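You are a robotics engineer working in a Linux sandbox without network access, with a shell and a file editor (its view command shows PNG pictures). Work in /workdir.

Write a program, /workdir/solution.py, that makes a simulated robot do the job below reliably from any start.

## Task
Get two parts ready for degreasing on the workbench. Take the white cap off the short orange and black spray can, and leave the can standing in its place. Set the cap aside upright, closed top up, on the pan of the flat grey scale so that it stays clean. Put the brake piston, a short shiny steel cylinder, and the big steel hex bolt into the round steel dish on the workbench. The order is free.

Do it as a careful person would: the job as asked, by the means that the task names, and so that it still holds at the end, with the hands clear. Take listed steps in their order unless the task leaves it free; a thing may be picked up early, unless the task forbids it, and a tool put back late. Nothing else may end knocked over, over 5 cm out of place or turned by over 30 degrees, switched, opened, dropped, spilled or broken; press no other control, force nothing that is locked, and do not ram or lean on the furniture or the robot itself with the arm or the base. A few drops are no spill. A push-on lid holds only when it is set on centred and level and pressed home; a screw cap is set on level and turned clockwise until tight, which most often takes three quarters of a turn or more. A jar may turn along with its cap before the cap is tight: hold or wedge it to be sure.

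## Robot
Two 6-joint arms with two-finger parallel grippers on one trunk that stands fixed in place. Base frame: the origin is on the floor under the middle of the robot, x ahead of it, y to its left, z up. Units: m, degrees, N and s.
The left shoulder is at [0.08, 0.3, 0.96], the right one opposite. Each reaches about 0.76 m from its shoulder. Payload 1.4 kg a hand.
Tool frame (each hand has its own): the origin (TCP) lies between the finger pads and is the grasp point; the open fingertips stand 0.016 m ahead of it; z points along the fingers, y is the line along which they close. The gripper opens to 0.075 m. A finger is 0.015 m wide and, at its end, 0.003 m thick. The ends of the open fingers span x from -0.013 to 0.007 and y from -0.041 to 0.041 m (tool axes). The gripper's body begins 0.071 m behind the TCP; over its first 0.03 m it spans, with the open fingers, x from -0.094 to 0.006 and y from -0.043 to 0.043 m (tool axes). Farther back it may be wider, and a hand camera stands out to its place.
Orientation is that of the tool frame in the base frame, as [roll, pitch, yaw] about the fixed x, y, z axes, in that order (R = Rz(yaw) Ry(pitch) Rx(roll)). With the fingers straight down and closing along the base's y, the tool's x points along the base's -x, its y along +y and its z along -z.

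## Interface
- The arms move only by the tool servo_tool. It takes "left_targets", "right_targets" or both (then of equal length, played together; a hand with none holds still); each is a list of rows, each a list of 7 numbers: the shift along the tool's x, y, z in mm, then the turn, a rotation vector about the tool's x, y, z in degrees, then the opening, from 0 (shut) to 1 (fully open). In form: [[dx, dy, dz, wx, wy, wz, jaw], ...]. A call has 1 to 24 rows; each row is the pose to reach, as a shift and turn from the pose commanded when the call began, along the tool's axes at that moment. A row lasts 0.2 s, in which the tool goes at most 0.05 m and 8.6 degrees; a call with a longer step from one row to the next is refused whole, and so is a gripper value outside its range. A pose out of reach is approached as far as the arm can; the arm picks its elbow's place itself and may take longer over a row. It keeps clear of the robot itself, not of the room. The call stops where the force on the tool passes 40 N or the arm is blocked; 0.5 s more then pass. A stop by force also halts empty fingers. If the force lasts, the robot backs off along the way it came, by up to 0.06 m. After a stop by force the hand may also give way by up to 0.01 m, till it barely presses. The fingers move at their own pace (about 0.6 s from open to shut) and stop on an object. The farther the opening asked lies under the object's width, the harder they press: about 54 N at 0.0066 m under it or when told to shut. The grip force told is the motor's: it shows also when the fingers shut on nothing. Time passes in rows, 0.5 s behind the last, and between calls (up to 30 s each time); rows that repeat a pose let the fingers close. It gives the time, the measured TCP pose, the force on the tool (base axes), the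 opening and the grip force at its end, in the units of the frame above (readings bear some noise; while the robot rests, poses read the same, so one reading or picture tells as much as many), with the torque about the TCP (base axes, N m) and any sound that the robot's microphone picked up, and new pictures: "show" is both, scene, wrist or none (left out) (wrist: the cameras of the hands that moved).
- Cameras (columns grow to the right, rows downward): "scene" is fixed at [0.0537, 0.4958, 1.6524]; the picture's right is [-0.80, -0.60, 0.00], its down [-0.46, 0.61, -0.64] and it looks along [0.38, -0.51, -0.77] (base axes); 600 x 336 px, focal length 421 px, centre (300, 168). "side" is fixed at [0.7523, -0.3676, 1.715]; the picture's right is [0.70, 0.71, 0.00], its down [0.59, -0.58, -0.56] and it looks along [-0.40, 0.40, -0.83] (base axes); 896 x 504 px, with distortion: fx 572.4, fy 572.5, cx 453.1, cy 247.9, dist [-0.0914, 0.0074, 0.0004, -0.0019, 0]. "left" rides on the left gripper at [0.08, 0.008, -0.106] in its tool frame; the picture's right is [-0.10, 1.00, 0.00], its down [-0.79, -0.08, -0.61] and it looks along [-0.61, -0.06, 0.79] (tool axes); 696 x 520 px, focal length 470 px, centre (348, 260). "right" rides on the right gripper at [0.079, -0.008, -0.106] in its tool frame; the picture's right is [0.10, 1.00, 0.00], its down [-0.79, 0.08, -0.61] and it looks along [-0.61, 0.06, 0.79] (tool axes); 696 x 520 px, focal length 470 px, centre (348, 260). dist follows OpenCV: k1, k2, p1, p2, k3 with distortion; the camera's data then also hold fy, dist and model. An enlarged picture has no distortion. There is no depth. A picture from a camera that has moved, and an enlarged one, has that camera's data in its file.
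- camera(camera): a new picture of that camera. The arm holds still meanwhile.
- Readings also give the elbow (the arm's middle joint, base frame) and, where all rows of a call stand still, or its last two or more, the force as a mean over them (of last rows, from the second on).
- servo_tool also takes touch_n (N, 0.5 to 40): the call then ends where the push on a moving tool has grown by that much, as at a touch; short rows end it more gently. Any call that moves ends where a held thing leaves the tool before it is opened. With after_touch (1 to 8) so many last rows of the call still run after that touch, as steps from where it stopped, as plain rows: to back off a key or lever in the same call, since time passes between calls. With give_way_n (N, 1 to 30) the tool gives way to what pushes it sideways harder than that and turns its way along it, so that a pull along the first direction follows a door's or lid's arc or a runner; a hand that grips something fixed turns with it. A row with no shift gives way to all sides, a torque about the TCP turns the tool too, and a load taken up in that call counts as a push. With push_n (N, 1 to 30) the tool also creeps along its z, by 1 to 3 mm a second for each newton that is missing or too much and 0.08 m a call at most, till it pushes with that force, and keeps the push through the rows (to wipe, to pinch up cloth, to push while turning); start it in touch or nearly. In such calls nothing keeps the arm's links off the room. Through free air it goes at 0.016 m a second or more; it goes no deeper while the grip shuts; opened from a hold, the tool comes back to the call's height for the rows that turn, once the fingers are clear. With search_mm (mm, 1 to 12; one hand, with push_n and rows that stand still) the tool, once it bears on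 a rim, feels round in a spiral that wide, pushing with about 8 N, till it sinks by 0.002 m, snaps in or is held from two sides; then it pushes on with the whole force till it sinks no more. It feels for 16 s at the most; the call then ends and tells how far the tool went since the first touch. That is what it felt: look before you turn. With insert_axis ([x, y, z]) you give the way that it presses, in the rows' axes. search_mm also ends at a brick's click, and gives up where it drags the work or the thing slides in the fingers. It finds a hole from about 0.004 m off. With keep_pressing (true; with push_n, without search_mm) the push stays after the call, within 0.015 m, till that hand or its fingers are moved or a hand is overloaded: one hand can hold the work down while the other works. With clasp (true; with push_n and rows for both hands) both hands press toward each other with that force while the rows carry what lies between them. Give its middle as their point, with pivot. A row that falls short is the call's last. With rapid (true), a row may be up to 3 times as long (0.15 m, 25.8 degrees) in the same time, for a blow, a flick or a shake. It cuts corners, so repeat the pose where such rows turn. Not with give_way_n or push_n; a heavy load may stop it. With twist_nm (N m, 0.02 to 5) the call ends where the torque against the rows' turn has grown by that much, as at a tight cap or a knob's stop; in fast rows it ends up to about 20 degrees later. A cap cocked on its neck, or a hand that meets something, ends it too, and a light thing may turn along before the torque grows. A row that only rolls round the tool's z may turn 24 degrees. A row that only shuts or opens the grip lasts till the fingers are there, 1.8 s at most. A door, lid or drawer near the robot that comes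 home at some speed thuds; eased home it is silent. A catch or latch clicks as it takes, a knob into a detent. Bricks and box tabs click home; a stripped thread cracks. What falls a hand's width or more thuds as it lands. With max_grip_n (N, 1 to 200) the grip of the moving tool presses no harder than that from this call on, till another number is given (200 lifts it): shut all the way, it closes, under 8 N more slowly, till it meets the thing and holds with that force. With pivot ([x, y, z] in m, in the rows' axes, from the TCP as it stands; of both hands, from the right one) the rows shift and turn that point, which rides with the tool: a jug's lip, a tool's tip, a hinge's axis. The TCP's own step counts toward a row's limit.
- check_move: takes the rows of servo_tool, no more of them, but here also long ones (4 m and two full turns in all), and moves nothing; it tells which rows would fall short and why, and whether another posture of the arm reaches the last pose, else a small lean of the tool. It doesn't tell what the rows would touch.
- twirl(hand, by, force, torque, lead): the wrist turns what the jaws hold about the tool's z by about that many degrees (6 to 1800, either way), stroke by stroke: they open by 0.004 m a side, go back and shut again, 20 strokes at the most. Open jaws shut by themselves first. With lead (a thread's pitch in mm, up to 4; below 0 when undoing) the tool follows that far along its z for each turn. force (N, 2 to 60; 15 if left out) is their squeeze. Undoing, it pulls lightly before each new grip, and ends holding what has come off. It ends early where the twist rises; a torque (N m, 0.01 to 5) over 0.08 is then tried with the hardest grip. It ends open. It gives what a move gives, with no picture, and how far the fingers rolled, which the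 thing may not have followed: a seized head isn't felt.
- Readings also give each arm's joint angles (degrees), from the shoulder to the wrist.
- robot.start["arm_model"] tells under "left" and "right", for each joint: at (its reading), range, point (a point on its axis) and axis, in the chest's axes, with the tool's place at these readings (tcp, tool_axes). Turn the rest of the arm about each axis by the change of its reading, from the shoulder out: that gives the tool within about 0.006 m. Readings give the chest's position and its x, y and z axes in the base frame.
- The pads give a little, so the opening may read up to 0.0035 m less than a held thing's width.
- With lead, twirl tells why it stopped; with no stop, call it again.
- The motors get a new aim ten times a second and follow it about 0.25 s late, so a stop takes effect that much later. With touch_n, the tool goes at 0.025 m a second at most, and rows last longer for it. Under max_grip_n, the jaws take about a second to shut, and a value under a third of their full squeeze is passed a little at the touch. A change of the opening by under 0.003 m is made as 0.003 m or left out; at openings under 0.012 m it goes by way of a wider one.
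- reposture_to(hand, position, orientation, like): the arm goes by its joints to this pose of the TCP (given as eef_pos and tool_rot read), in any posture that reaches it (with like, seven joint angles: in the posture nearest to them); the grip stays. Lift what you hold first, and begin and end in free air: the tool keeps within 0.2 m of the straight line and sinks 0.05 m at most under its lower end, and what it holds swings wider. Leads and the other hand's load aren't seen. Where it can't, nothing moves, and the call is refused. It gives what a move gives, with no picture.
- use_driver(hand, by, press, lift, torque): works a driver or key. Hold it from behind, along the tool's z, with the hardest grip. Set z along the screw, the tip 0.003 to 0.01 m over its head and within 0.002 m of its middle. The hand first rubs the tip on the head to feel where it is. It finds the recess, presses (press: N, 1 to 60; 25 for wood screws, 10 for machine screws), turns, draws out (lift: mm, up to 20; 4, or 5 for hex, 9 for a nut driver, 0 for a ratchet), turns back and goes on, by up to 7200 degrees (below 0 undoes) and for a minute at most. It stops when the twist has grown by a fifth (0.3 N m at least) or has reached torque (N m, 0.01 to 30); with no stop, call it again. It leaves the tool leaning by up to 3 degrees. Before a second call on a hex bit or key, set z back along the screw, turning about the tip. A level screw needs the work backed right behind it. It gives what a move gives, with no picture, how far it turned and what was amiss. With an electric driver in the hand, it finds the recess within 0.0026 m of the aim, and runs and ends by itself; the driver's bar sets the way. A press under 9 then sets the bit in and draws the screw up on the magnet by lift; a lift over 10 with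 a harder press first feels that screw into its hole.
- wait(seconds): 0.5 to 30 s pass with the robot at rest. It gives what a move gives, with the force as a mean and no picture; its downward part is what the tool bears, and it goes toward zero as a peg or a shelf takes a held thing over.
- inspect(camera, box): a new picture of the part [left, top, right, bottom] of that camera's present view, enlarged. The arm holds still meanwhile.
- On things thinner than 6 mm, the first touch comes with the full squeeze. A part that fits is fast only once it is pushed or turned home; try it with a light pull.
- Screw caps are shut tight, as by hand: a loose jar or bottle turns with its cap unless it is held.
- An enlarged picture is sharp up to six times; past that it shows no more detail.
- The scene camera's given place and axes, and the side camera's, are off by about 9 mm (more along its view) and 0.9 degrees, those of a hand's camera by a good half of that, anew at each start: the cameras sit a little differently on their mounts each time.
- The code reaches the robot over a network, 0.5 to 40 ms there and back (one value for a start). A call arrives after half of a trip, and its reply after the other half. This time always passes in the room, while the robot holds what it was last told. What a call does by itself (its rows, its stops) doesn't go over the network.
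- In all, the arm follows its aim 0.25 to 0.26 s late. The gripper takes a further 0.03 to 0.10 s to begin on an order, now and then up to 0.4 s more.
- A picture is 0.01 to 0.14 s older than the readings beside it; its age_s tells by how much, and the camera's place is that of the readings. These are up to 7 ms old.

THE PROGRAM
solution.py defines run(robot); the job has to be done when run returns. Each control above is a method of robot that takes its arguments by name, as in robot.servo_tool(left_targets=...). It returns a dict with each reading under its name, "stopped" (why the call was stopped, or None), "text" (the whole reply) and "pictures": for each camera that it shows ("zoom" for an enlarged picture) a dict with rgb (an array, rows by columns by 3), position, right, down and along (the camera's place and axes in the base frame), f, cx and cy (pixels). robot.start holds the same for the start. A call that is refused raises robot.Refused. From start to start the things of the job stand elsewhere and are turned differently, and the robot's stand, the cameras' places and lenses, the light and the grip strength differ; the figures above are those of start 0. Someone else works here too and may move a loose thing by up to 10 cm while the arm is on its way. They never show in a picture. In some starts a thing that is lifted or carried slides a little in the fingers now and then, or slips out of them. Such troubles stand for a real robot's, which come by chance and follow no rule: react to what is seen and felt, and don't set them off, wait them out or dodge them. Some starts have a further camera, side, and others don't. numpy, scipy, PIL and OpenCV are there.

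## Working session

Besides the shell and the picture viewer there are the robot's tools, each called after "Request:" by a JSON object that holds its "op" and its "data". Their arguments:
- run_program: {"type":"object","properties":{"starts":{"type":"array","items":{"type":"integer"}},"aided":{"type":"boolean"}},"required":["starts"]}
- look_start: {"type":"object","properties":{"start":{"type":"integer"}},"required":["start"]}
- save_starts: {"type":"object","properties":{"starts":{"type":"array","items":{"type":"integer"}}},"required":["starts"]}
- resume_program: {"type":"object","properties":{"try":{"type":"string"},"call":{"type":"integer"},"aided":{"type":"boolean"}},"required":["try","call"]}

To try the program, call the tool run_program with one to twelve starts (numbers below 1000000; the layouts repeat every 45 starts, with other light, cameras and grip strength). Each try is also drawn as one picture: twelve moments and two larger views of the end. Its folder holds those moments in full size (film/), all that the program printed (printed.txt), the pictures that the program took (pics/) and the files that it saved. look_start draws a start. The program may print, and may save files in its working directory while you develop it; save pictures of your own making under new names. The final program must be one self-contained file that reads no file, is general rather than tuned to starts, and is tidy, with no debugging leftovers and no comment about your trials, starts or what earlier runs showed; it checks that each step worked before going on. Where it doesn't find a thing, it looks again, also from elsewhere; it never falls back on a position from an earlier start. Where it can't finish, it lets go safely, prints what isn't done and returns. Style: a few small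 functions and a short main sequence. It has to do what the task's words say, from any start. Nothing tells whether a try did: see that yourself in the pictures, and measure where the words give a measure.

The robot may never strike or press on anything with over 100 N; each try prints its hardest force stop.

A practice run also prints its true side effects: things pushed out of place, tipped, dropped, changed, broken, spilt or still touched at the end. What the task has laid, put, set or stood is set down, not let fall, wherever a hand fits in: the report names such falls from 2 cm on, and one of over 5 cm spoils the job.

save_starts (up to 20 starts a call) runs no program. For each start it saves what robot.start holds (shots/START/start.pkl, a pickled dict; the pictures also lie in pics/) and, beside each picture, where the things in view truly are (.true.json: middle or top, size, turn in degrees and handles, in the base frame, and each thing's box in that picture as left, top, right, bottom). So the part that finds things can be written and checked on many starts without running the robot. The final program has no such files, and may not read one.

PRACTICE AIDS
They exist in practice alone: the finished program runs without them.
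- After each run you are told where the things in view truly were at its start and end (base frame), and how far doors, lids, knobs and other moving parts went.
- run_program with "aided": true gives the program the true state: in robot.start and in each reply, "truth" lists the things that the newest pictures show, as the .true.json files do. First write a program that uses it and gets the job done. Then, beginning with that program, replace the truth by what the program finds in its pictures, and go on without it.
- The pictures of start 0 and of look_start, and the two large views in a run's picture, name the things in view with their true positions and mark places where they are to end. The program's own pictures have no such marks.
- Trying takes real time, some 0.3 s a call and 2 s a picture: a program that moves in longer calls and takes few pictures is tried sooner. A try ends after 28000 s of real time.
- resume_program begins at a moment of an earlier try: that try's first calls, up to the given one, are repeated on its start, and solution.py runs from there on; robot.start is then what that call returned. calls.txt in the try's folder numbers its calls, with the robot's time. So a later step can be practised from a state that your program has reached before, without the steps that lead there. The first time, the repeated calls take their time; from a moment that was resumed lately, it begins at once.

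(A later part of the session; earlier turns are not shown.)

View /workdir/dev/a.png

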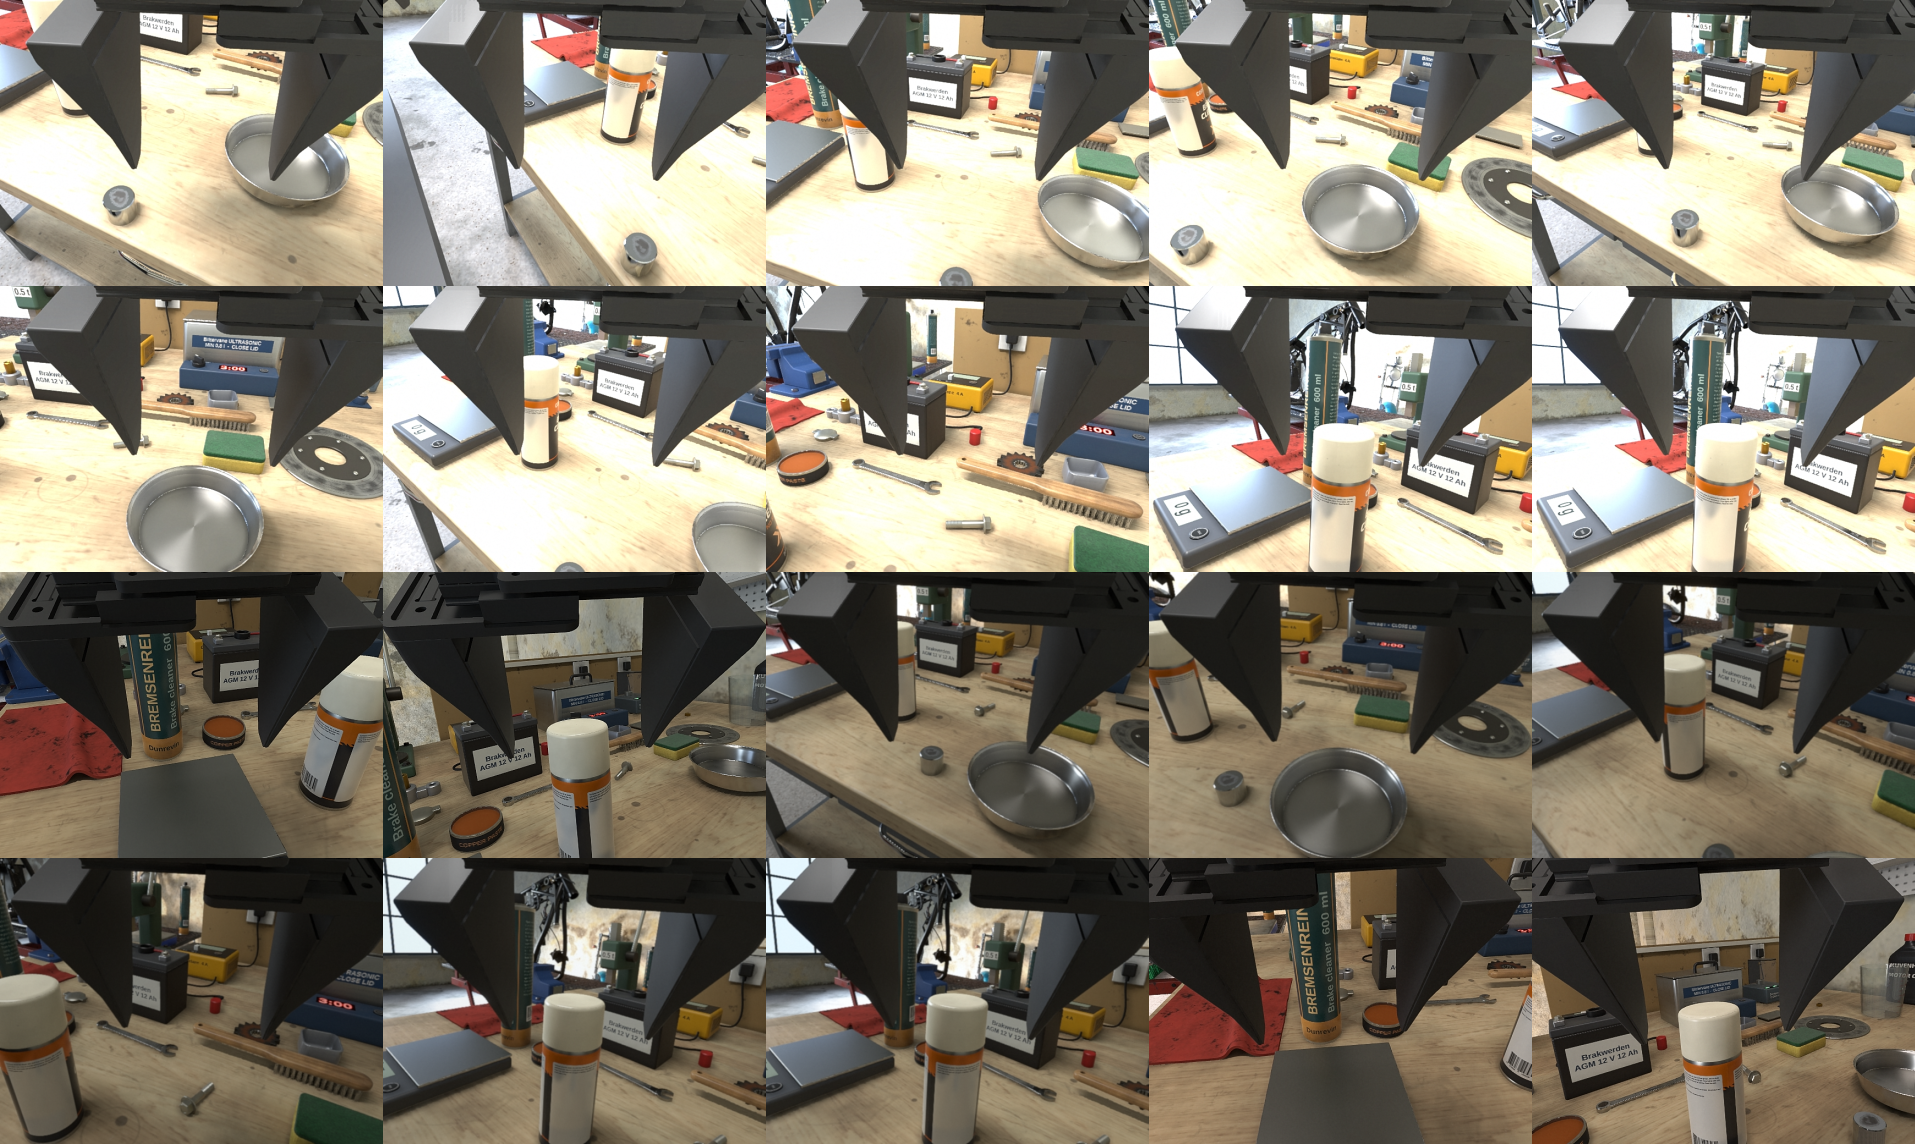

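Request:
{"op": "run_program", "data": {"starts": [2,5,7,8,10,13,14,17,18,20,23,29], "aided": true}}

```text
start 2: the program ran to its end; ended at 56 s after 49 calls; force stops 0; side effects: none; picture: runs/007_start2/film.png
truly, at the start (base frame, m): small capped brake cleaner can middle [0.534, 0.021, 0.931], turned 42.0 degrees; lid middle [0.534, 0.021, 1.003], turned 42.0 degrees; scale pan top [0.52, 0.3, 0.883], turned -90.0 degrees; brake piston middle [0.423, 0.042, 0.865], turned 134.0 degrees; steel parts dish middle [0.508, -0.222, 0.871], turned -58.0 degrees; M10 hex bolt middle [0.662, -0.007, 0.858], turned -128.0 degrees; scale tare key middle [0.42, 0.247, 0.879], slid to -0.0 (shut 0.0, open 0.002); parts scale middle [0.495, 0.3, 0.866], turned -90.0 degrees; sponge middle [0.68, -0.255, 0.866]; brake disc middle [0.72, -0.42, 0.852], turned -90.0 degrees; middle workbench drawer middle [0.675, -0.1, 0.724], slid to 0.0 (shut 0.0, open 0.685); brake cleaner can middle [0.67, 0.315, 0.996], turned -90.0 degrees; copper paste tin middle [0.675, 0.21, 0.863], turned -90.0 degrees; wire brush middle [0.775, -0.16, 0.87], turned -90.0 degrees; left workbench drawer middle [0.675, 0.339, 0.724], slid to 0.0 (shut 0.0, open 0.685); measuring jug middle [0.68, -0.62, 0.922], turned -90.0 degrees
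truly, at the end (base frame, m): small capped brake cleaner can middle [0.534, 0.021, 0.931], turned 42.0 degrees; lid middle [0.534, 0.021, 1.003], turned 42.0 degrees; scale pan top [0.52, 0.3, 0.883], turned -90.0 degrees; brake piston middle [0.423, 0.042, 0.865], turned 134.0 degrees; steel parts dish middle [0.508, -0.222, 0.871], turned -58.0 degrees; M10 hex bolt middle [0.662, -0.007, 0.858], turned -128.0 degrees; scale tare key middle [0.42, 0.247, 0.879], slid to -0.0 (shut 0.0, open 0.002); parts scale middle [0.495, 0.3, 0.866], turned -90.0 degrees; brake cleaner can middle [0.67, 0.315, 0.996], turned -90.0 degrees; copper paste tin middle [0.675, 0.21, 0.863], turned -90.0 degrees; bench can spray button middle [0.67, 0.315, 1.153], slid to -0.0 (shut 0.0, open 0.003); spanner middle [0.73, 0.07, 0.854], turned -90.0 degrees; motorcycle battery middle [0.84, 0.12, 0.921], turned -90.0 degrees
truly, parts that move: scale tare key slides from 0 (shut) to 2 (open) mm: -0 at the start, -0 to -0 on the way, -0 at the end; middle workbench drawer slides from 0 (shut) to 685 (open) mm: 0 at the start, 0 to 0 on the way, 0 at the end; left workbench drawer slides from 0 (shut) to 685 (open) mm: 0 at the start, 0 to 0 on the way, 0 at the end; bench can spray button slides from 0 (shut) to 3 (open) mm: -0 at the start, -0 to -0 on the way, -0 at the end

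start 5: the program ran to its end; ended at 54 s after 49 calls; force stops 0; side effects: none; picture: runs/007_start5/film.png
truly, at the start (base frame, m): small capped brake cleaner can middle [0.452, 0.1, 0.931], turned -118.0 degrees; lid middle [0.452, 0.1, 1.003], turned -118.0 degrees; scale pan top [0.47, 0.25, 0.883], turned -90.0 degrees; brake piston middle [0.569, -0.06, 0.865], turned -51.0 degrees; steel parts dish middle [0.41, -0.272, 0.871], turned -37.0 degrees; M10 hex bolt middle [0.446, -0.116, 0.858], turned -147.0 degrees; scale tare key middle [0.37, 0.197, 0.879], slid to -0.0 (shut 0.0, open 0.002); sponge middle [0.63, -0.305, 0.866]; parts scale middle [0.445, 0.25, 0.866], turned -90.0 degrees; wire brush middle [0.725, -0.21, 0.87], turned -90.0 degrees; brake disc middle [0.67, -0.47, 0.852], turned -90.0 degrees; float bowl middle [0.8, -0.278, 0.867], turned -80.0 degrees; front sprocket middle [0.8, -0.17, 0.854], turned -90.0 degrees; brake cleaner can middle [0.62, 0.265, 0.996], turned -90.0 degrees; copper paste tin middle [0.625, 0.16, 0.863], turned -90.0 degrees; left workbench drawer middle [0.625, 0.289, 0.724], slid to 0.0 (shut 0.0, open 0.685)
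truly, at the end (base frame, m): small capped brake cleaner can middle [0.452, 0.1, 0.931], turned -118.0 degrees; lid middle [0.452, 0.1, 1.003], turned -118.0 degrees; scale pan top [0.47, 0.25, 0.883], turned -90.0 degrees; brake piston middle [0.569, -0.06, 0.865], turned -51.0 degrees; steel parts dish middle [0.41, -0.272, 0.871], turned -37.0 degrees; M10 hex bolt middle [0.446, -0.116, 0.858], turned -147.0 degrees; scale tare key middle [0.37, 0.197, 0.879], slid to -0.0 (shut 0.0, open 0.002); parts scale middle [0.445, 0.25, 0.866], turned -90.0 degrees; brake cleaner can middle [0.62, 0.265, 0.996], turned -90.0 degrees; bench can spray button middle [0.62, 0.265, 1.153], slid to -0.0 (shut 0.0, open 0.003); copper paste tin middle [0.625, 0.16, 0.863], turned -90.0 degrees; spanner middle [0.68, 0.02, 0.854], turned -90.0 degrees; sponge middle [0.63, -0.305, 0.866]
truly, parts that move: scale tare key slides from 0 (shut) to 2 (open) mm: -0 at the start, -0 to -0 on the way, -0 at the end; left workbench drawer slides from 0 (shut) to 685 (open) mm: 0 at the start, 0 to 0 on the way, 0 at the end; bench can spray button slides from 0 (shut) to 3 (open) mm: -0 at the start, -0 to -0 on the way, -0 at the end; middle workbench drawer slides from 0 (shut) to 685 (open) mm: 0 at the start, 0 to 0 on the way, 0 at the end

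start 7: the program ran to its end; ended at 55 s after 49 calls; force stops 0; side effects: none; picture: runs/007_start7/film.png
truly, at the start (base frame, m): small capped brake cleaner can middle [0.474, 0.077, 0.931], turned -166.0 degrees; lid middle [0.474, 0.077, 1.003], turned -166.0 degrees; scale pan top [0.57, 0.25, 0.883], turned -90.0 degrees; brake piston middle [0.581, -0.06, 0.865], turned 103.0 degrees; steel parts dish middle [0.491, -0.298, 0.871], turned 31.0 degrees; M10 hex bolt middle [0.726, -0.071, 0.858], turned 107.0 degrees; scale tare key middle [0.47, 0.197, 0.879], slid to -0.0 (shut 0.0, open 0.002); parts scale middle [0.545, 0.25, 0.866], turned -90.0 degrees; brake cleaner can middle [0.72, 0.265, 0.996], turned -90.0 degrees; copper paste tin middle [0.725, 0.16, 0.863], turned -90.0 degrees; left workbench drawer middle [0.725, 0.289, 0.724], slid to 0.0 (shut 0.0, open 0.685); bench can spray button middle [0.72, 0.265, 1.153], slid to -0.0 (shut 0.0, open 0.003); sponge middle [0.73, -0.305, 0.866]; red workshop rag middle [0.8, 0.454, 0.855], its own corners [[0.67, 0.579, 0.853], [0.672, 0.332, 0.855], [0.929, 0.333, 0.853], [0.93, 0.58, 0.854]], 97% lying open; radiator cap middle [0.835, 0.23, 0.856], turned -90.0 degrees
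truly, at the end (base frame, m): small capped brake cleaner can middle [0.474, 0.077, 0.931], turned -166.0 degrees; lid middle [0.474, 0.077, 1.003], turned -166.0 degrees; scale pan top [0.57, 0.25, 0.883], turned -90.0 degrees; brake piston middle [0.581, -0.06, 0.865], turned 103.0 degrees; steel parts dish middle [0.491, -0.298, 0.871], turned 31.0 degrees; M10 hex bolt middle [0.726, -0.071, 0.858], turned 107.0 degrees; scale tare key middle [0.47, 0.197, 0.879], slid to -0.0 (shut 0.0, open 0.002); parts scale middle [0.545, 0.25, 0.866], turned -90.0 degrees; brake cleaner can middle [0.72, 0.265, 0.996], turned -90.0 degrees; bench can spray button middle [0.72, 0.265, 1.153], slid to -0.0 (shut 0.0, open 0.003); copper paste tin middle [0.725, 0.16, 0.863], turned -90.0 degrees
truly, parts that move: scale tare key slides from 0 (shut) to 2 (open) mm: -0 at the start, -0 to -0 on the way, -0 at the end; left workbench drawer slides from 0 (shut) to 685 (open) mm: 0 at the start, 0 to 0 on the way, 0 at the end; bench can spray button slides from 0 (shut) to 3 (open) mm: -0 at the start, -0 to -0 on the way, -0 at the end; middle workbench drawer slides from 0 (shut) to 685 (open) mm: 0 at the start, 0 to 0 on the way, 0 at the end

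start 8: the program ran to its end; ended at 51 s after 49 calls; force stops 0; side effects: none; picture: runs/007_start8/film.png
truly, at the start (base frame, m): small capped brake cleaner can middle [0.526, 0.035, 0.931], turned 15.0 degrees; lid middle [0.526, 0.035, 1.003], turned 15.0 degrees; scale pan top [0.47, 0.25, 0.883], turned -90.0 degrees; brake piston middle [0.502, -0.133, 0.865], turned -56.0 degrees; steel parts dish middle [0.456, -0.306, 0.871], turned -91.0 degrees; M10 hex bolt middle [0.645, -0.119, 0.858], turned 15.0 degrees; scale tare key middle [0.37, 0.197, 0.879], slid to -0.0 (shut 0.0, open 0.002); parts scale middle [0.445, 0.25, 0.866], turned -90.0 degrees; sponge middle [0.63, -0.305, 0.866]; brake cleaner can middle [0.62, 0.265, 0.996], turned -90.0 degrees; copper paste tin middle [0.625, 0.16, 0.863], turned -90.0 degrees; left workbench drawer middle [0.625, 0.289, 0.724], slid to 0.0 (shut 0.0, open 0.685); middle workbench drawer middle [0.625, -0.15, 0.724], slid to 0.0 (shut 0.0, open 0.685); brake disc middle [0.67, -0.47, 0.852], turned -90.0 degrees; bench can spray button middle [0.62, 0.265, 1.153], slid to -0.0 (shut 0.0, open 0.003); wire brush middle [0.725, -0.21, 0.87], turned -90.0 degrees
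truly, at the end (base frame, m): small capped brake cleaner can middle [0.526, 0.035, 0.931], turned 15.0 degrees; lid middle [0.526, 0.035, 1.003], turned 15.0 degrees; scale pan top [0.47, 0.25, 0.883], turned -90.0 degrees; brake piston middle [0.502, -0.133, 0.865], turned -56.0 degrees; steel parts dish middle [0.456, -0.306, 0.871], turned -91.0 degrees; M10 hex bolt middle [0.645, -0.119, 0.858], turned 15.0 degrees; scale tare key middle [0.37, 0.197, 0.879], slid to -0.0 (shut 0.0, open 0.002); parts scale middle [0.445, 0.25, 0.866], turned -90.0 degrees; brake cleaner can middle [0.62, 0.265, 0.996], turned -90.0 degrees; bench can spray button middle [0.62, 0.265, 1.153], slid to -0.0 (shut 0.0, open 0.003); copper paste tin middle [0.625, 0.16, 0.863], turned -90.0 degrees; spanner middle [0.68, 0.02, 0.854], turned -90.0 degrees; radiator cap middle [0.735, 0.23, 0.856], turned -90.0 degrees; motorcycle battery middle [0.79, 0.07, 0.921], turned -90.0 degrees; sponge middle [0.63, -0.305, 0.866]
truly, parts that move: scale tare key slides from 0 (shut) to 2 (open) mm: -0 at the start, -0 to -0 on the way, -0 at the end; left workbench drawer slides from 0 (shut) to 685 (open) mm: 0 at the start, 0 to 0 on the way, 0 at the end; middle workbench drawer slides from 0 (shut) to 685 (open) mm: 0 at the start, 0 to 0 on the way, 0 at the end; bench can spray button slides from 0 (shut) to 3 (open) mm: -0 at the start, -0 to -0 on the way, -0 at the end

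start 10: the program ran to its end; ended at 56 s after 49 calls; force stops 0; side effects: none; picture: runs/007_start10/film.png
truly, at the start (base frame, m): small capped brake cleaner can middle [0.49, 0.118, 0.931], turned -4.0 degrees; lid middle [0.49, 0.118, 1.003], turned -4.0 degrees; scale pan top [0.57, 0.25, 0.883], turned -90.0 degrees; brake piston middle [0.627, -0.032, 0.865], turned -37.0 degrees; steel parts dish middle [0.532, -0.215, 0.871], turned 147.0 degrees; M10 hex bolt middle [0.744, -0.132, 0.858], turned 96.0 degrees; scale tare key middle [0.47, 0.197, 0.879], slid to -0.0 (shut 0.0, open 0.002); parts scale middle [0.545, 0.25, 0.866], turned -90.0 degrees; sponge middle [0.73, -0.305, 0.866]; brake cleaner can middle [0.72, 0.265, 0.996], turned -90.0 degrees; copper paste tin middle [0.725, 0.16, 0.863], turned -90.0 degrees; left workbench drawer middle [0.725, 0.289, 0.724], slid to 0.0 (shut 0.0, open 0.685); middle workbench drawer middle [0.725, -0.15, 0.724], slid to 0.0 (shut 0.0, open 0.685); brake disc middle [0.77, -0.47, 0.852], turned -90.0 degrees; bench can spray button middle [0.72, 0.265, 1.153], slid to -0.0 (shut 0.0, open 0.003); red workshop rag middle [0.8, 0.454, 0.855], its own corners [[0.67, 0.579, 0.853], [0.672, 0.332, 0.855], [0.929, 0.333, 0.853], [0.93, 0.58, 0.854]], 97% lying open
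truly, at the end (base frame, m): small capped brake cleaner can middle [0.49, 0.118, 0.931], turned -4.0 degrees; lid middle [0.49, 0.118, 1.003], turned -4.0 degrees; scale pan top [0.57, 0.25, 0.883], turned -90.0 degrees; brake piston middle [0.627, -0.032, 0.865], turned -37.0 degrees; steel parts dish middle [0.532, -0.215, 0.871], turned 147.0 degrees; M10 hex bolt middle [0.744, -0.132, 0.858], turned 96.0 degrees; scale tare key middle [0.47, 0.197, 0.879], slid to -0.0 (shut 0.0, open 0.002); parts scale middle [0.545, 0.25, 0.866], turned -90.0 degrees; brake cleaner can middle [0.72, 0.265, 0.996], turned -90.0 degrees; bench can spray button middle [0.72, 0.265, 1.153], slid to -0.0 (shut 0.0, open 0.003); copper paste tin middle [0.725, 0.16, 0.863], turned -90.0 degrees
truly, parts that move: scale tare key slides from 0 (shut) to 2 (open) mm: -0 at the start, -0 to -0 on the way, -0 at the end; left workbench drawer slides from 0 (shut) to 685 (open) mm: 0 at the start, 0 to 0 on the way, 0 at the end; middle workbench drawer slides from 0 (shut) to 685 (open) mm: 0 at the start, 0 to 0 on the way, 0 at the end; bench can spray button slides from 0 (shut) to 3 (open) mm: -0 at the start, -0 to -0 on the way, -0 at the end

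start 13: the program ran to its end; ended at 53 s after 49 calls; force stops 0; side effects: none; picture: runs/007_start13/film.png
truly, at the start (base frame, m): small capped brake cleaner can middle [0.554, 0.058, 0.931], turned 80.0 degrees; lid middle [0.554, 0.058, 1.003], turned 80.0 degrees; scale pan top [0.52, 0.2, 0.883], turned -90.0 degrees; brake piston middle [0.482, -0.05, 0.865], turned -81.0 degrees; steel parts dish middle [0.441, -0.287, 0.871], turned -149.0 degrees; M10 hex bolt middle [0.635, -0.132, 0.858], turned -159.0 degrees; scale tare key middle [0.42, 0.147, 0.879], slid to -0.0 (shut 0.0, open 0.002); parts scale middle [0.495, 0.2, 0.866], turned -90.0 degrees; sponge middle [0.68, -0.355, 0.866]; brake cleaner can middle [0.67, 0.215, 0.996], turned -90.0 degrees; left workbench drawer middle [0.675, 0.239, 0.724], slid to 0.0 (shut 0.0, open 0.685); middle workbench drawer middle [0.675, -0.2, 0.724], slid to 0.0 (shut 0.0, open 0.685); copper paste tin middle [0.675, 0.11, 0.863], turned -90.0 degrees
truly, at the end (base frame, m): small capped brake cleaner can middle [0.554, 0.058, 0.931], turned 80.0 degrees; lid middle [0.554, 0.058, 1.003], turned 80.0 degrees; scale pan top [0.52, 0.2, 0.883], turned -90.0 degrees; brake piston middle [0.482, -0.05, 0.865], turned -81.0 degrees; steel parts dish middle [0.441, -0.287, 0.871], turned -149.0 degrees; M10 hex bolt middle [0.635, -0.132, 0.858], turned -159.0 degrees; scale tare key middle [0.42, 0.147, 0.879], slid to -0.0 (shut 0.0, open 0.002); parts scale middle [0.495, 0.2, 0.866], turned -90.0 degrees; brake cleaner can middle [0.67, 0.215, 0.996], turned -90.0 degrees; bench can spray button middle [0.67, 0.215, 1.153], slid to -0.0 (shut 0.0, open 0.003); copper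 paste tin middle [0.675, 0.11, 0.863], turned -90.0 degrees; spanner middle [0.73, -0.03, 0.854], turned -90.0 degrees; radiator cap middle [0.785, 0.18, 0.856], turned -90.0 degrees; motorcycle battery middle [0.84, 0.02, 0.921], turned -90.0 degrees
truly, parts that move: scale tare key slides from 0 (shut) to 2 (open) mm: -0 at the start, -0 to -0 on the way, -0 at the end; left workbench drawer slides from 0 (shut) to 685 (open) mm: 0 at the start, 0 to 0 on the way, 0 at the end; middle workbench drawer slides from 0 (shut) to 685 (open) mm: 0 at the start, 0 to 0 on the way, 0 at the end; bench can spray button slides from 0 (shut) to 3 (open) mm: -0 at the start, -0 to -0 on the way, -0 at the end

start 14: the program ran to its end; ended at 56 s after 49 calls; force stops 0; side effects: none; picture: runs/007_start14/film.png
truly, at the start (base frame, m): small capped brake cleaner can middle [0.441, -0.065, 0.931], turned 22.0 degrees; lid middle [0.441, -0.065, 1.003], turned 22.0 degrees; scale pan top [0.47, 0.2, 0.883], turned -90.0 degrees; brake piston middle [0.408, 0.025, 0.865], turned -178.0 degrees; steel parts dish middle [0.424, -0.305, 0.871], turned 128.0 degrees; M10 hex bolt middle [0.631, -0.271, 0.858], turned -11.0 degrees; scale tare key middle [0.37, 0.147, 0.879], slid to -0.0 (shut 0.0, open 0.002); parts scale middle [0.445, 0.2, 0.866], turned -90.0 degrees; sponge middle [0.63, -0.355, 0.866]; wire brush middle [0.725, -0.26, 0.87], turned -90.0 degrees; brake cleaner can middle [0.62, 0.215, 0.996], turned -90.0 degrees; brake disc middle [0.67, -0.52, 0.852], turned -90.0 degrees; left workbench drawer middle [0.625, 0.239, 0.724], slid to 0.0 (shut 0.0, open 0.685); copper paste tin middle [0.625, 0.11, 0.863], turned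 -90.0 degrees; spanner middle [0.68, -0.03, 0.854], turned -90.0 degrees; float bowl middle [0.8, -0.328, 0.867], turned -80.0 degrees
truly, at the end (base frame, m): small capped brake cleaner can middle [0.441, -0.065, 0.931], turned 22.0 degrees; lid middle [0.441, -0.065, 1.003], turned 22.0 degrees; scale pan top [0.47, 0.2, 0.883], turned -90.0 degrees; brake piston middle [0.408, 0.025, 0.865], turned -178.0 degrees; steel parts dish middle [0.424, -0.305, 0.871], turned 128.0 degrees; M10 hex bolt middle [0.631, -0.271, 0.858], turned -11.0 degrees; scale tare key middle [0.37, 0.147, 0.879], slid to -0.0 (shut 0.0, open 0.002); parts scale middle [0.445, 0.2, 0.866], turned -90.0 degrees; brake cleaner can middle [0.62, 0.215, 0.996], turned -90.0 degrees; bench can spray button middle [0.62, 0.215, 1.153], slid to -0.0 (shut 0.0, open 0.003); copper paste tin middle [0.625, 0.11, 0.863], turned -90.0 degrees; spanner middle [0.68, -0.03, 0.854], turned -90.0 degrees; sponge middle [0.63, -0.355, 0.866]
truly, parts that move: scale tare key slides from 0 (shut) to 2 (open) mm: -0 at the start, -0 to -0 on the way, -0 at the end; left workbench drawer slides from 0 (shut) to 685 (open) mm: 0 at the start, 0 to 0 on the way, 0 at the end; bench can spray button slides from 0 (shut) to 3 (open) mm: -0 at the start, -0 to -0 on the way, -0 at the end; middle workbench drawer slides from 0 (shut) to 685 (open) mm: 0 at the start, 0 to 0 on the way, 0 at the end

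start 17: the program ran to its end; ended at 58 s after 49 calls; force stops 0; side effects: none; picture: runs/007_start17/film.png
truly, at the start (base frame, m): small capped brake cleaner can middle [0.693, 0.114, 0.931], turned -78.0 degrees; lid middle [0.693, 0.114, 1.003], turned -78.0 degrees; scale pan top [0.62, 0.3, 0.883], turned -90.0 degrees; brake piston middle [0.555, 0.123, 0.865], turned -112.0 degrees; steel parts dish middle [0.528, -0.219, 0.871], turned 175.0 degrees; M10 hex bolt middle [0.721, -0.027, 0.858], turned -35.0 degrees; scale tare key middle [0.52, 0.247, 0.879], slid to -0.0 (shut 0.0, open 0.002); parts scale middle [0.595, 0.3, 0.866], turned -90.0 degrees; brake cleaner can middle [0.77, 0.315, 0.996], turned -90.0 degrees; copper paste tin middle [0.775, 0.21, 0.863], turned -90.0 degrees; sponge middle [0.78, -0.255, 0.866]; left workbench drawer middle [0.775, 0.339, 0.724], slid to 0.0 (shut 0.0, open 0.685); brake disc middle [0.82, -0.42, 0.852], turned -90.0 degrees
truly, at the end (base frame, m): small capped brake cleaner can middle [0.693, 0.114, 0.931], turned -78.0 degrees; lid middle [0.693, 0.114, 1.003], turned -78.0 degrees; scale pan top [0.62, 0.3, 0.883], turned -90.0 degrees; brake piston middle [0.555, 0.123, 0.865], turned -112.0 degrees; steel parts dish middle [0.528, -0.219, 0.871], turned 175.0 degrees; M10 hex bolt middle [0.721, -0.027, 0.858], turned -35.0 degrees; scale tare key middle [0.52, 0.247, 0.879], slid to -0.0 (shut 0.0, open 0.002); parts scale middle [0.595, 0.3, 0.866], turned -90.0 degrees; brake cleaner can middle [0.77, 0.315, 0.996], turned -90.0 degrees; bench can spray button middle [0.77, 0.315, 1.153], slid to -0.0 (shut 0.0, open 0.003); copper paste tin middle [0.775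, 0.21, 0.863], turned -90.0 degrees; spanner middle [0.83, 0.07, 0.854], turned -90.0 degrees; radiator cap middle [0.885, 0.28, 0.856], turned -90.0 degrees; motorcycle battery middle [0.94, 0.12, 0.921], turned -90.0 degrees
truly, parts that move: scale tare key slides from 0 (shut) to 2 (open) mm: -0 at the start, -0 to -0 on the way, -0 at the end; left workbench drawer slides from 0 (shut) to 685 (open) mm: 0 at the start, 0 to 0 on the way, 0 at the end; bench can spray button slides from 0 (shut) to 3 (open) mm: -0 at the start, -0 to -0 on the way, -0 at the end; middle workbench drawer slides from 0 (shut) to 685 (open) mm: 0 at the start, 0 to 0 on the way, 0 at the end

start 18: the program ran to its end; ended at 53 s after 49 calls; force stops 0; side effects: none; picture: runs/007_start18/film.png
truly, at the start (base frame, m): small capped brake cleaner can middle [0.471, 0.056, 0.931], turned 67.0 degrees; lid middle [0.471, 0.056, 1.003], turned 67.0 degrees; scale pan top [0.52, 0.3, 0.883], turned -90.0 degrees; brake piston middle [0.418, -0.056, 0.865], turned -100.0 degrees; steel parts dish middle [0.45, -0.241, 0.871], turned -39.0 degrees; M10 hex bolt middle [0.594, -0.09, 0.858], turned 165.0 degrees; scale tare key middle [0.42, 0.247, 0.879], slid to -0.0 (shut 0.0, open 0.002); parts scale middle [0.495, 0.3, 0.866], turned -90.0 degrees; sponge middle [0.68, -0.255, 0.866]; brake cleaner can middle [0.67, 0.315, 0.996], turned -90.0 degrees; copper paste tin middle [0.675, 0.21, 0.863], turned -90.0 degrees; left workbench drawer middle [0.675, 0.339, 0.724], slid to 0.0 (shut 0.0, open 0.685); brake disc middle [0.72, -0.42, 0.852], turned -90.0 degrees; middle workbench drawer middle [0.675, -0.1, 0.724], slid to 0.0 (shut 0.0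, open 0.685)
truly, at the end (base frame, m): small capped brake cleaner can middle [0.471, 0.056, 0.931], turned 67.0 degrees; lid middle [0.471, 0.056, 1.003], turned 67.0 degrees; scale pan top [0.52, 0.3, 0.883], turned -90.0 degrees; brake piston middle [0.418, -0.056, 0.865], turned -100.0 degrees; steel parts dish middle [0.45, -0.241, 0.871], turned -39.0 degrees; M10 hex bolt middle [0.594, -0.09, 0.858], turned 165.0 degrees; scale tare key middle [0.42, 0.247, 0.879], slid to -0.0 (shut 0.0, open 0.002); parts scale middle [0.495, 0.3, 0.866], turned -90.0 degrees; brake cleaner can middle [0.67, 0.315, 0.996], turned -90.0 degrees; bench can spray button middle [0.67, 0.315, 1.153], slid to -0.0 (shut 0.0, open 0.003); copper paste tin middle [0.675, 0.21, 0.863], turned -90.0 degrees; spanner middle [0.73, 0.07, 0.854], turned -90.0 degrees
truly, parts that move: scale tare key slides from 0 (shut) to 2 (open) mm: -0 at the start, -0 to -0 on the way, -0 at the end; left workbench drawer slides from 0 (shut) to 685 (open) mm: 0 at the start, 0 to 0 on the way, 0 at the end; middle workbench drawer slides from 0 (shut) to 685 (open) mm: 0 at the start, 0 to 0 on the way, 0 at the end; bench can spray button slides from 0 (shut) to 3 (open) mm: -0 at the start, -0 to -0 on the way, -0 at the end

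start 20: the program ran to its end; ended at 52 s after 49 calls; force stops 0; side effects: none; picture: runs/007_start20/film.png
truly, at the start (base frame, m): small capped brake cleaner can middle [0.531, 0.102, 0.931], turned -53.0 degrees; lid middle [0.531, 0.102, 1.003], turned -53.0 degrees; scale pan top [0.52, 0.3, 0.883], turned -90.0 degrees; brake piston middle [0.428, -0.115, 0.865], turned 38.0 degrees; steel parts dish middle [0.596, -0.086, 0.871], turned 87.0 degrees; M10 hex bolt middle [0.659, 0.04, 0.858], turned 138.0 degrees; scale tare key middle [0.42, 0.247, 0.879], slid to -0.0 (shut 0.0, open 0.002); parts scale middle [0.495, 0.3, 0.866], turned -90.0 degrees; sponge middle [0.68, -0.255, 0.866]; brake disc middle [0.72, -0.42, 0.852], turned -90.0 degrees; middle workbench drawer middle [0.675, -0.1, 0.724], slid to 0.0 (shut 0.0, open 0.685); brake cleaner can middle [0.67, 0.315, 0.996], turned -90.0 degrees; copper paste tin middle [0.675, 0.21, 0.863], turned -90.0 degrees; wire brush middle [0.775, -0.16, 0.87], turned -90.0 degrees; left workbench drawer middle [0.675, 0.339, 0.724], slid to 0.0 (shut 0.0, open 0.685); measuring jug middle [0.68, -0.62, 0.922], turned -90.0 degrees
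truly, at the end (base frame, m): small capped brake cleaner can middle [0.531, 0.102, 0.931], turned -53.0 degrees; lid middle [0.531, 0.102, 1.003], turned -53.0 degrees; scale pan top [0.52, 0.3, 0.883], turned -90.0 degrees; brake piston middle [0.428, -0.115, 0.865], turned 38.0 degrees; steel parts dish middle [0.596, -0.086, 0.871], turned 87.0 degrees; M10 hex bolt middle [0.659, 0.04, 0.858], turned 138.0 degrees; scale tare key middle [0.42, 0.247, 0.879], slid to -0.0 (shut 0.0, open 0.002); parts scale middle [0.495, 0.3, 0.866], turned -90.0 degrees; brake cleaner can middle [0.67, 0.315, 0.996], turned -90.0 degrees; bench can spray button middle [0.67, 0.315, 1.153], slid to -0.0 (shut 0.0, open 0.003); copper paste tin middle [0.675, 0.21, 0.863], turned -90.0 degrees; spanner middle [0.73, 0.07, 0.854], turned -90.0 degrees; radiator cap middle [0.785, 0.28, 0.856], turned -90.0 degrees
truly, parts that move: scale tare key slides from 0 (shut) to 2 (open) mm: -0 at the start, -0 to -0 on the way, -0 at the end; middle workbench drawer slides from 0 (shut) to 685 (open) mm: 0 at the start, 0 to 0 on the way, 0 at the end; left workbench drawer slides from 0 (shut) to 685 (open) mm: 0 at the start, 0 to 0 on the way, 0 at the end; bench can spray button slides from 0 (shut) to 3 (open) mm: -0 at the start, -0 to -0 on the way, -0 at the end

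start 23: the program ran to its end; ended at 55 s after 49 calls; force stops 0; side effects: none; picture: runs/007_start23/film.png
truly, at the start (base frame, m): small capped brake cleaner can middle [0.559, 0.097, 0.931], turned 122.0 degrees; lid middle [0.559, 0.097, 1.003], turned 122.0 degrees; scale pan top [0.67, 0.25, 0.883], turned -90.0 degrees; brake piston middle [0.532, -0.137, 0.865], turned -114.0 degrees; steel parts dish middle [0.705, -0.218, 0.871], turned -3.0 degrees; M10 hex bolt middle [0.689, -0.082, 0.858], turned 107.0 degrees; scale tare key middle [0.57, 0.197, 0.879], slid to -0.0 (shut 0.0, open 0.002); parts scale middle [0.645, 0.25, 0.866], turned -90.0 degrees; sponge middle [0.83, -0.305, 0.866]; brake cleaner can middle [0.82, 0.265, 0.996], turned -90.0 degrees; copper paste tin middle [0.825, 0.16, 0.863], turned -90.0 degrees
truly, at the end (base frame, m): small capped brake cleaner can middle [0.559, 0.097, 0.931], turned 122.0 degrees; lid middle [0.559, 0.097, 1.003], turned 122.0 degrees; scale pan top [0.67, 0.25, 0.883], turned -90.0 degrees; brake piston middle [0.532, -0.137, 0.865], turned -114.0 degrees; steel parts dish middle [0.705, -0.218, 0.871], turned -3.0 degrees; M10 hex bolt middle [0.689, -0.082, 0.858], turned 107.0 degrees; scale tare key middle [0.57, 0.197, 0.879], slid to -0.0 (shut 0.0, open 0.002); parts scale middle [0.645, 0.25, 0.866], turned -90.0 degrees; brake cleaner can middle [0.82, 0.265, 0.996], turned -90.0 degrees; bench can spray button middle [0.82, 0.265, 1.153], slid to -0.0 (shut 0.0, open 0.003); copper paste tin middle [0.825, 0.16, 0.863], turned -90.0 degrees
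truly, parts that move: scale tare key slides from 0 (shut) to 2 (open) mm: -0 at the start, -0 to -0 on the way, -0 at the end; bench can spray button slides from 0 (shut) to 3 (open) mm: -0 at the start, -0 to -0 on the way, -0 at the end

start 29: the program ran to its end; ended at 57 s after 49 calls; force stops 0; side effects: none; picture: runs/007_start29/film.png
truly, at the start (base frame, m): small capped brake cleaner can middle [0.532, 0.229, 0.931], turned -114.0 degrees; lid middle [0.532, 0.229, 1.003], turned -114.0 degrees; scale pan top [0.52, 0.4, 0.883], turned -90.0 degrees; brake piston middle [0.446, 0.191, 0.865], turned -17.0 degrees; steel parts dish middle [0.539, -0.191, 0.871], turned 1.0 degrees; M10 hex bolt middle [0.618, -0.059, 0.858], turned -147.0 degrees; scale tare key middle [0.42, 0.347, 0.879], slid to -0.0 (shut 0.0, open 0.002); parts scale middle [0.495, 0.4, 0.866], turned -90.0 degrees; sponge middle [0.68, -0.155, 0.866]; brake disc middle [0.72, -0.32, 0.852], turned -90.0 degrees; right workbench drawer middle [0.675, -0.439, 0.724], slid to 0.0 (shut 0.0, open 0.685); measuring jug middle [0.68, -0.52, 0.922], turned -90.0 degrees; copper paste tin middle [0.675, 0.31, 0.863], turned -90.0 degrees; brake cleaner can middle [0.67, 0.415, 0.996], turned -90.0 degrees; left workbench drawer middle [0.675, 0.439, 0.724], slid to 0.0 (shut 0.0, open 0.685); wire brush middle [0.775, -0.06, 0.87], turned -90.0 degrees
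truly, at the end (base frame, m): small capped brake cleaner can middle [0.532, 0.229, 0.931], turned -114.0 degrees; lid middle [0.532, 0.229, 1.003], turned -114.0 degrees; scale pan top [0.52, 0.4, 0.883], turned -90.0 degrees; brake piston middle [0.446, 0.191, 0.865], turned -17.0 degrees; steel parts dish middle [0.539, -0.191, 0.871], turned 1.0 degrees; M10 hex bolt middle [0.618, -0.059, 0.858], turned -147.0 degrees; scale tare key middle [0.42, 0.347, 0.879], slid to -0.0 (shut 0.0, open 0.002); parts scale middle [0.495, 0.4, 0.866], turned -90.0 degrees; brake cleaner can middle [0.67, 0.415, 0.996], turned -90.0 degrees; bench can spray button middle [0.67, 0.415, 1.153], slid to -0.0 (shut 0.0, open 0.003); copper paste tin middle [0.675, 0.31, 0.863], turned -90.0 degrees; spanner middle [0.73, 0.17, 0.854], turned -90.0 degrees
truly, parts that move: scale tare key slides from 0 (shut) to 2 (open) mm: -0 at the start, -0 to -0 on the way, -0 at the end; right workbench drawer slides from 0 (shut) to 685 (open) mm: 0 at the start, 0 to 0 on the way, 0 at the end; left workbench drawer slides from 0 (shut) to 685 (open) mm: 0 at the start, 0 to 0 on the way, 0 at the end; middle workbench drawer slides from 0 (shut) to 685 (open) mm: 0 at the start, 0 to 0 on the way, 0 at the end; bench can spray button slides from 0 (shut) to 3 (open) mm: -0 at the start, -0 to -0 on the way, -0 at the end
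```

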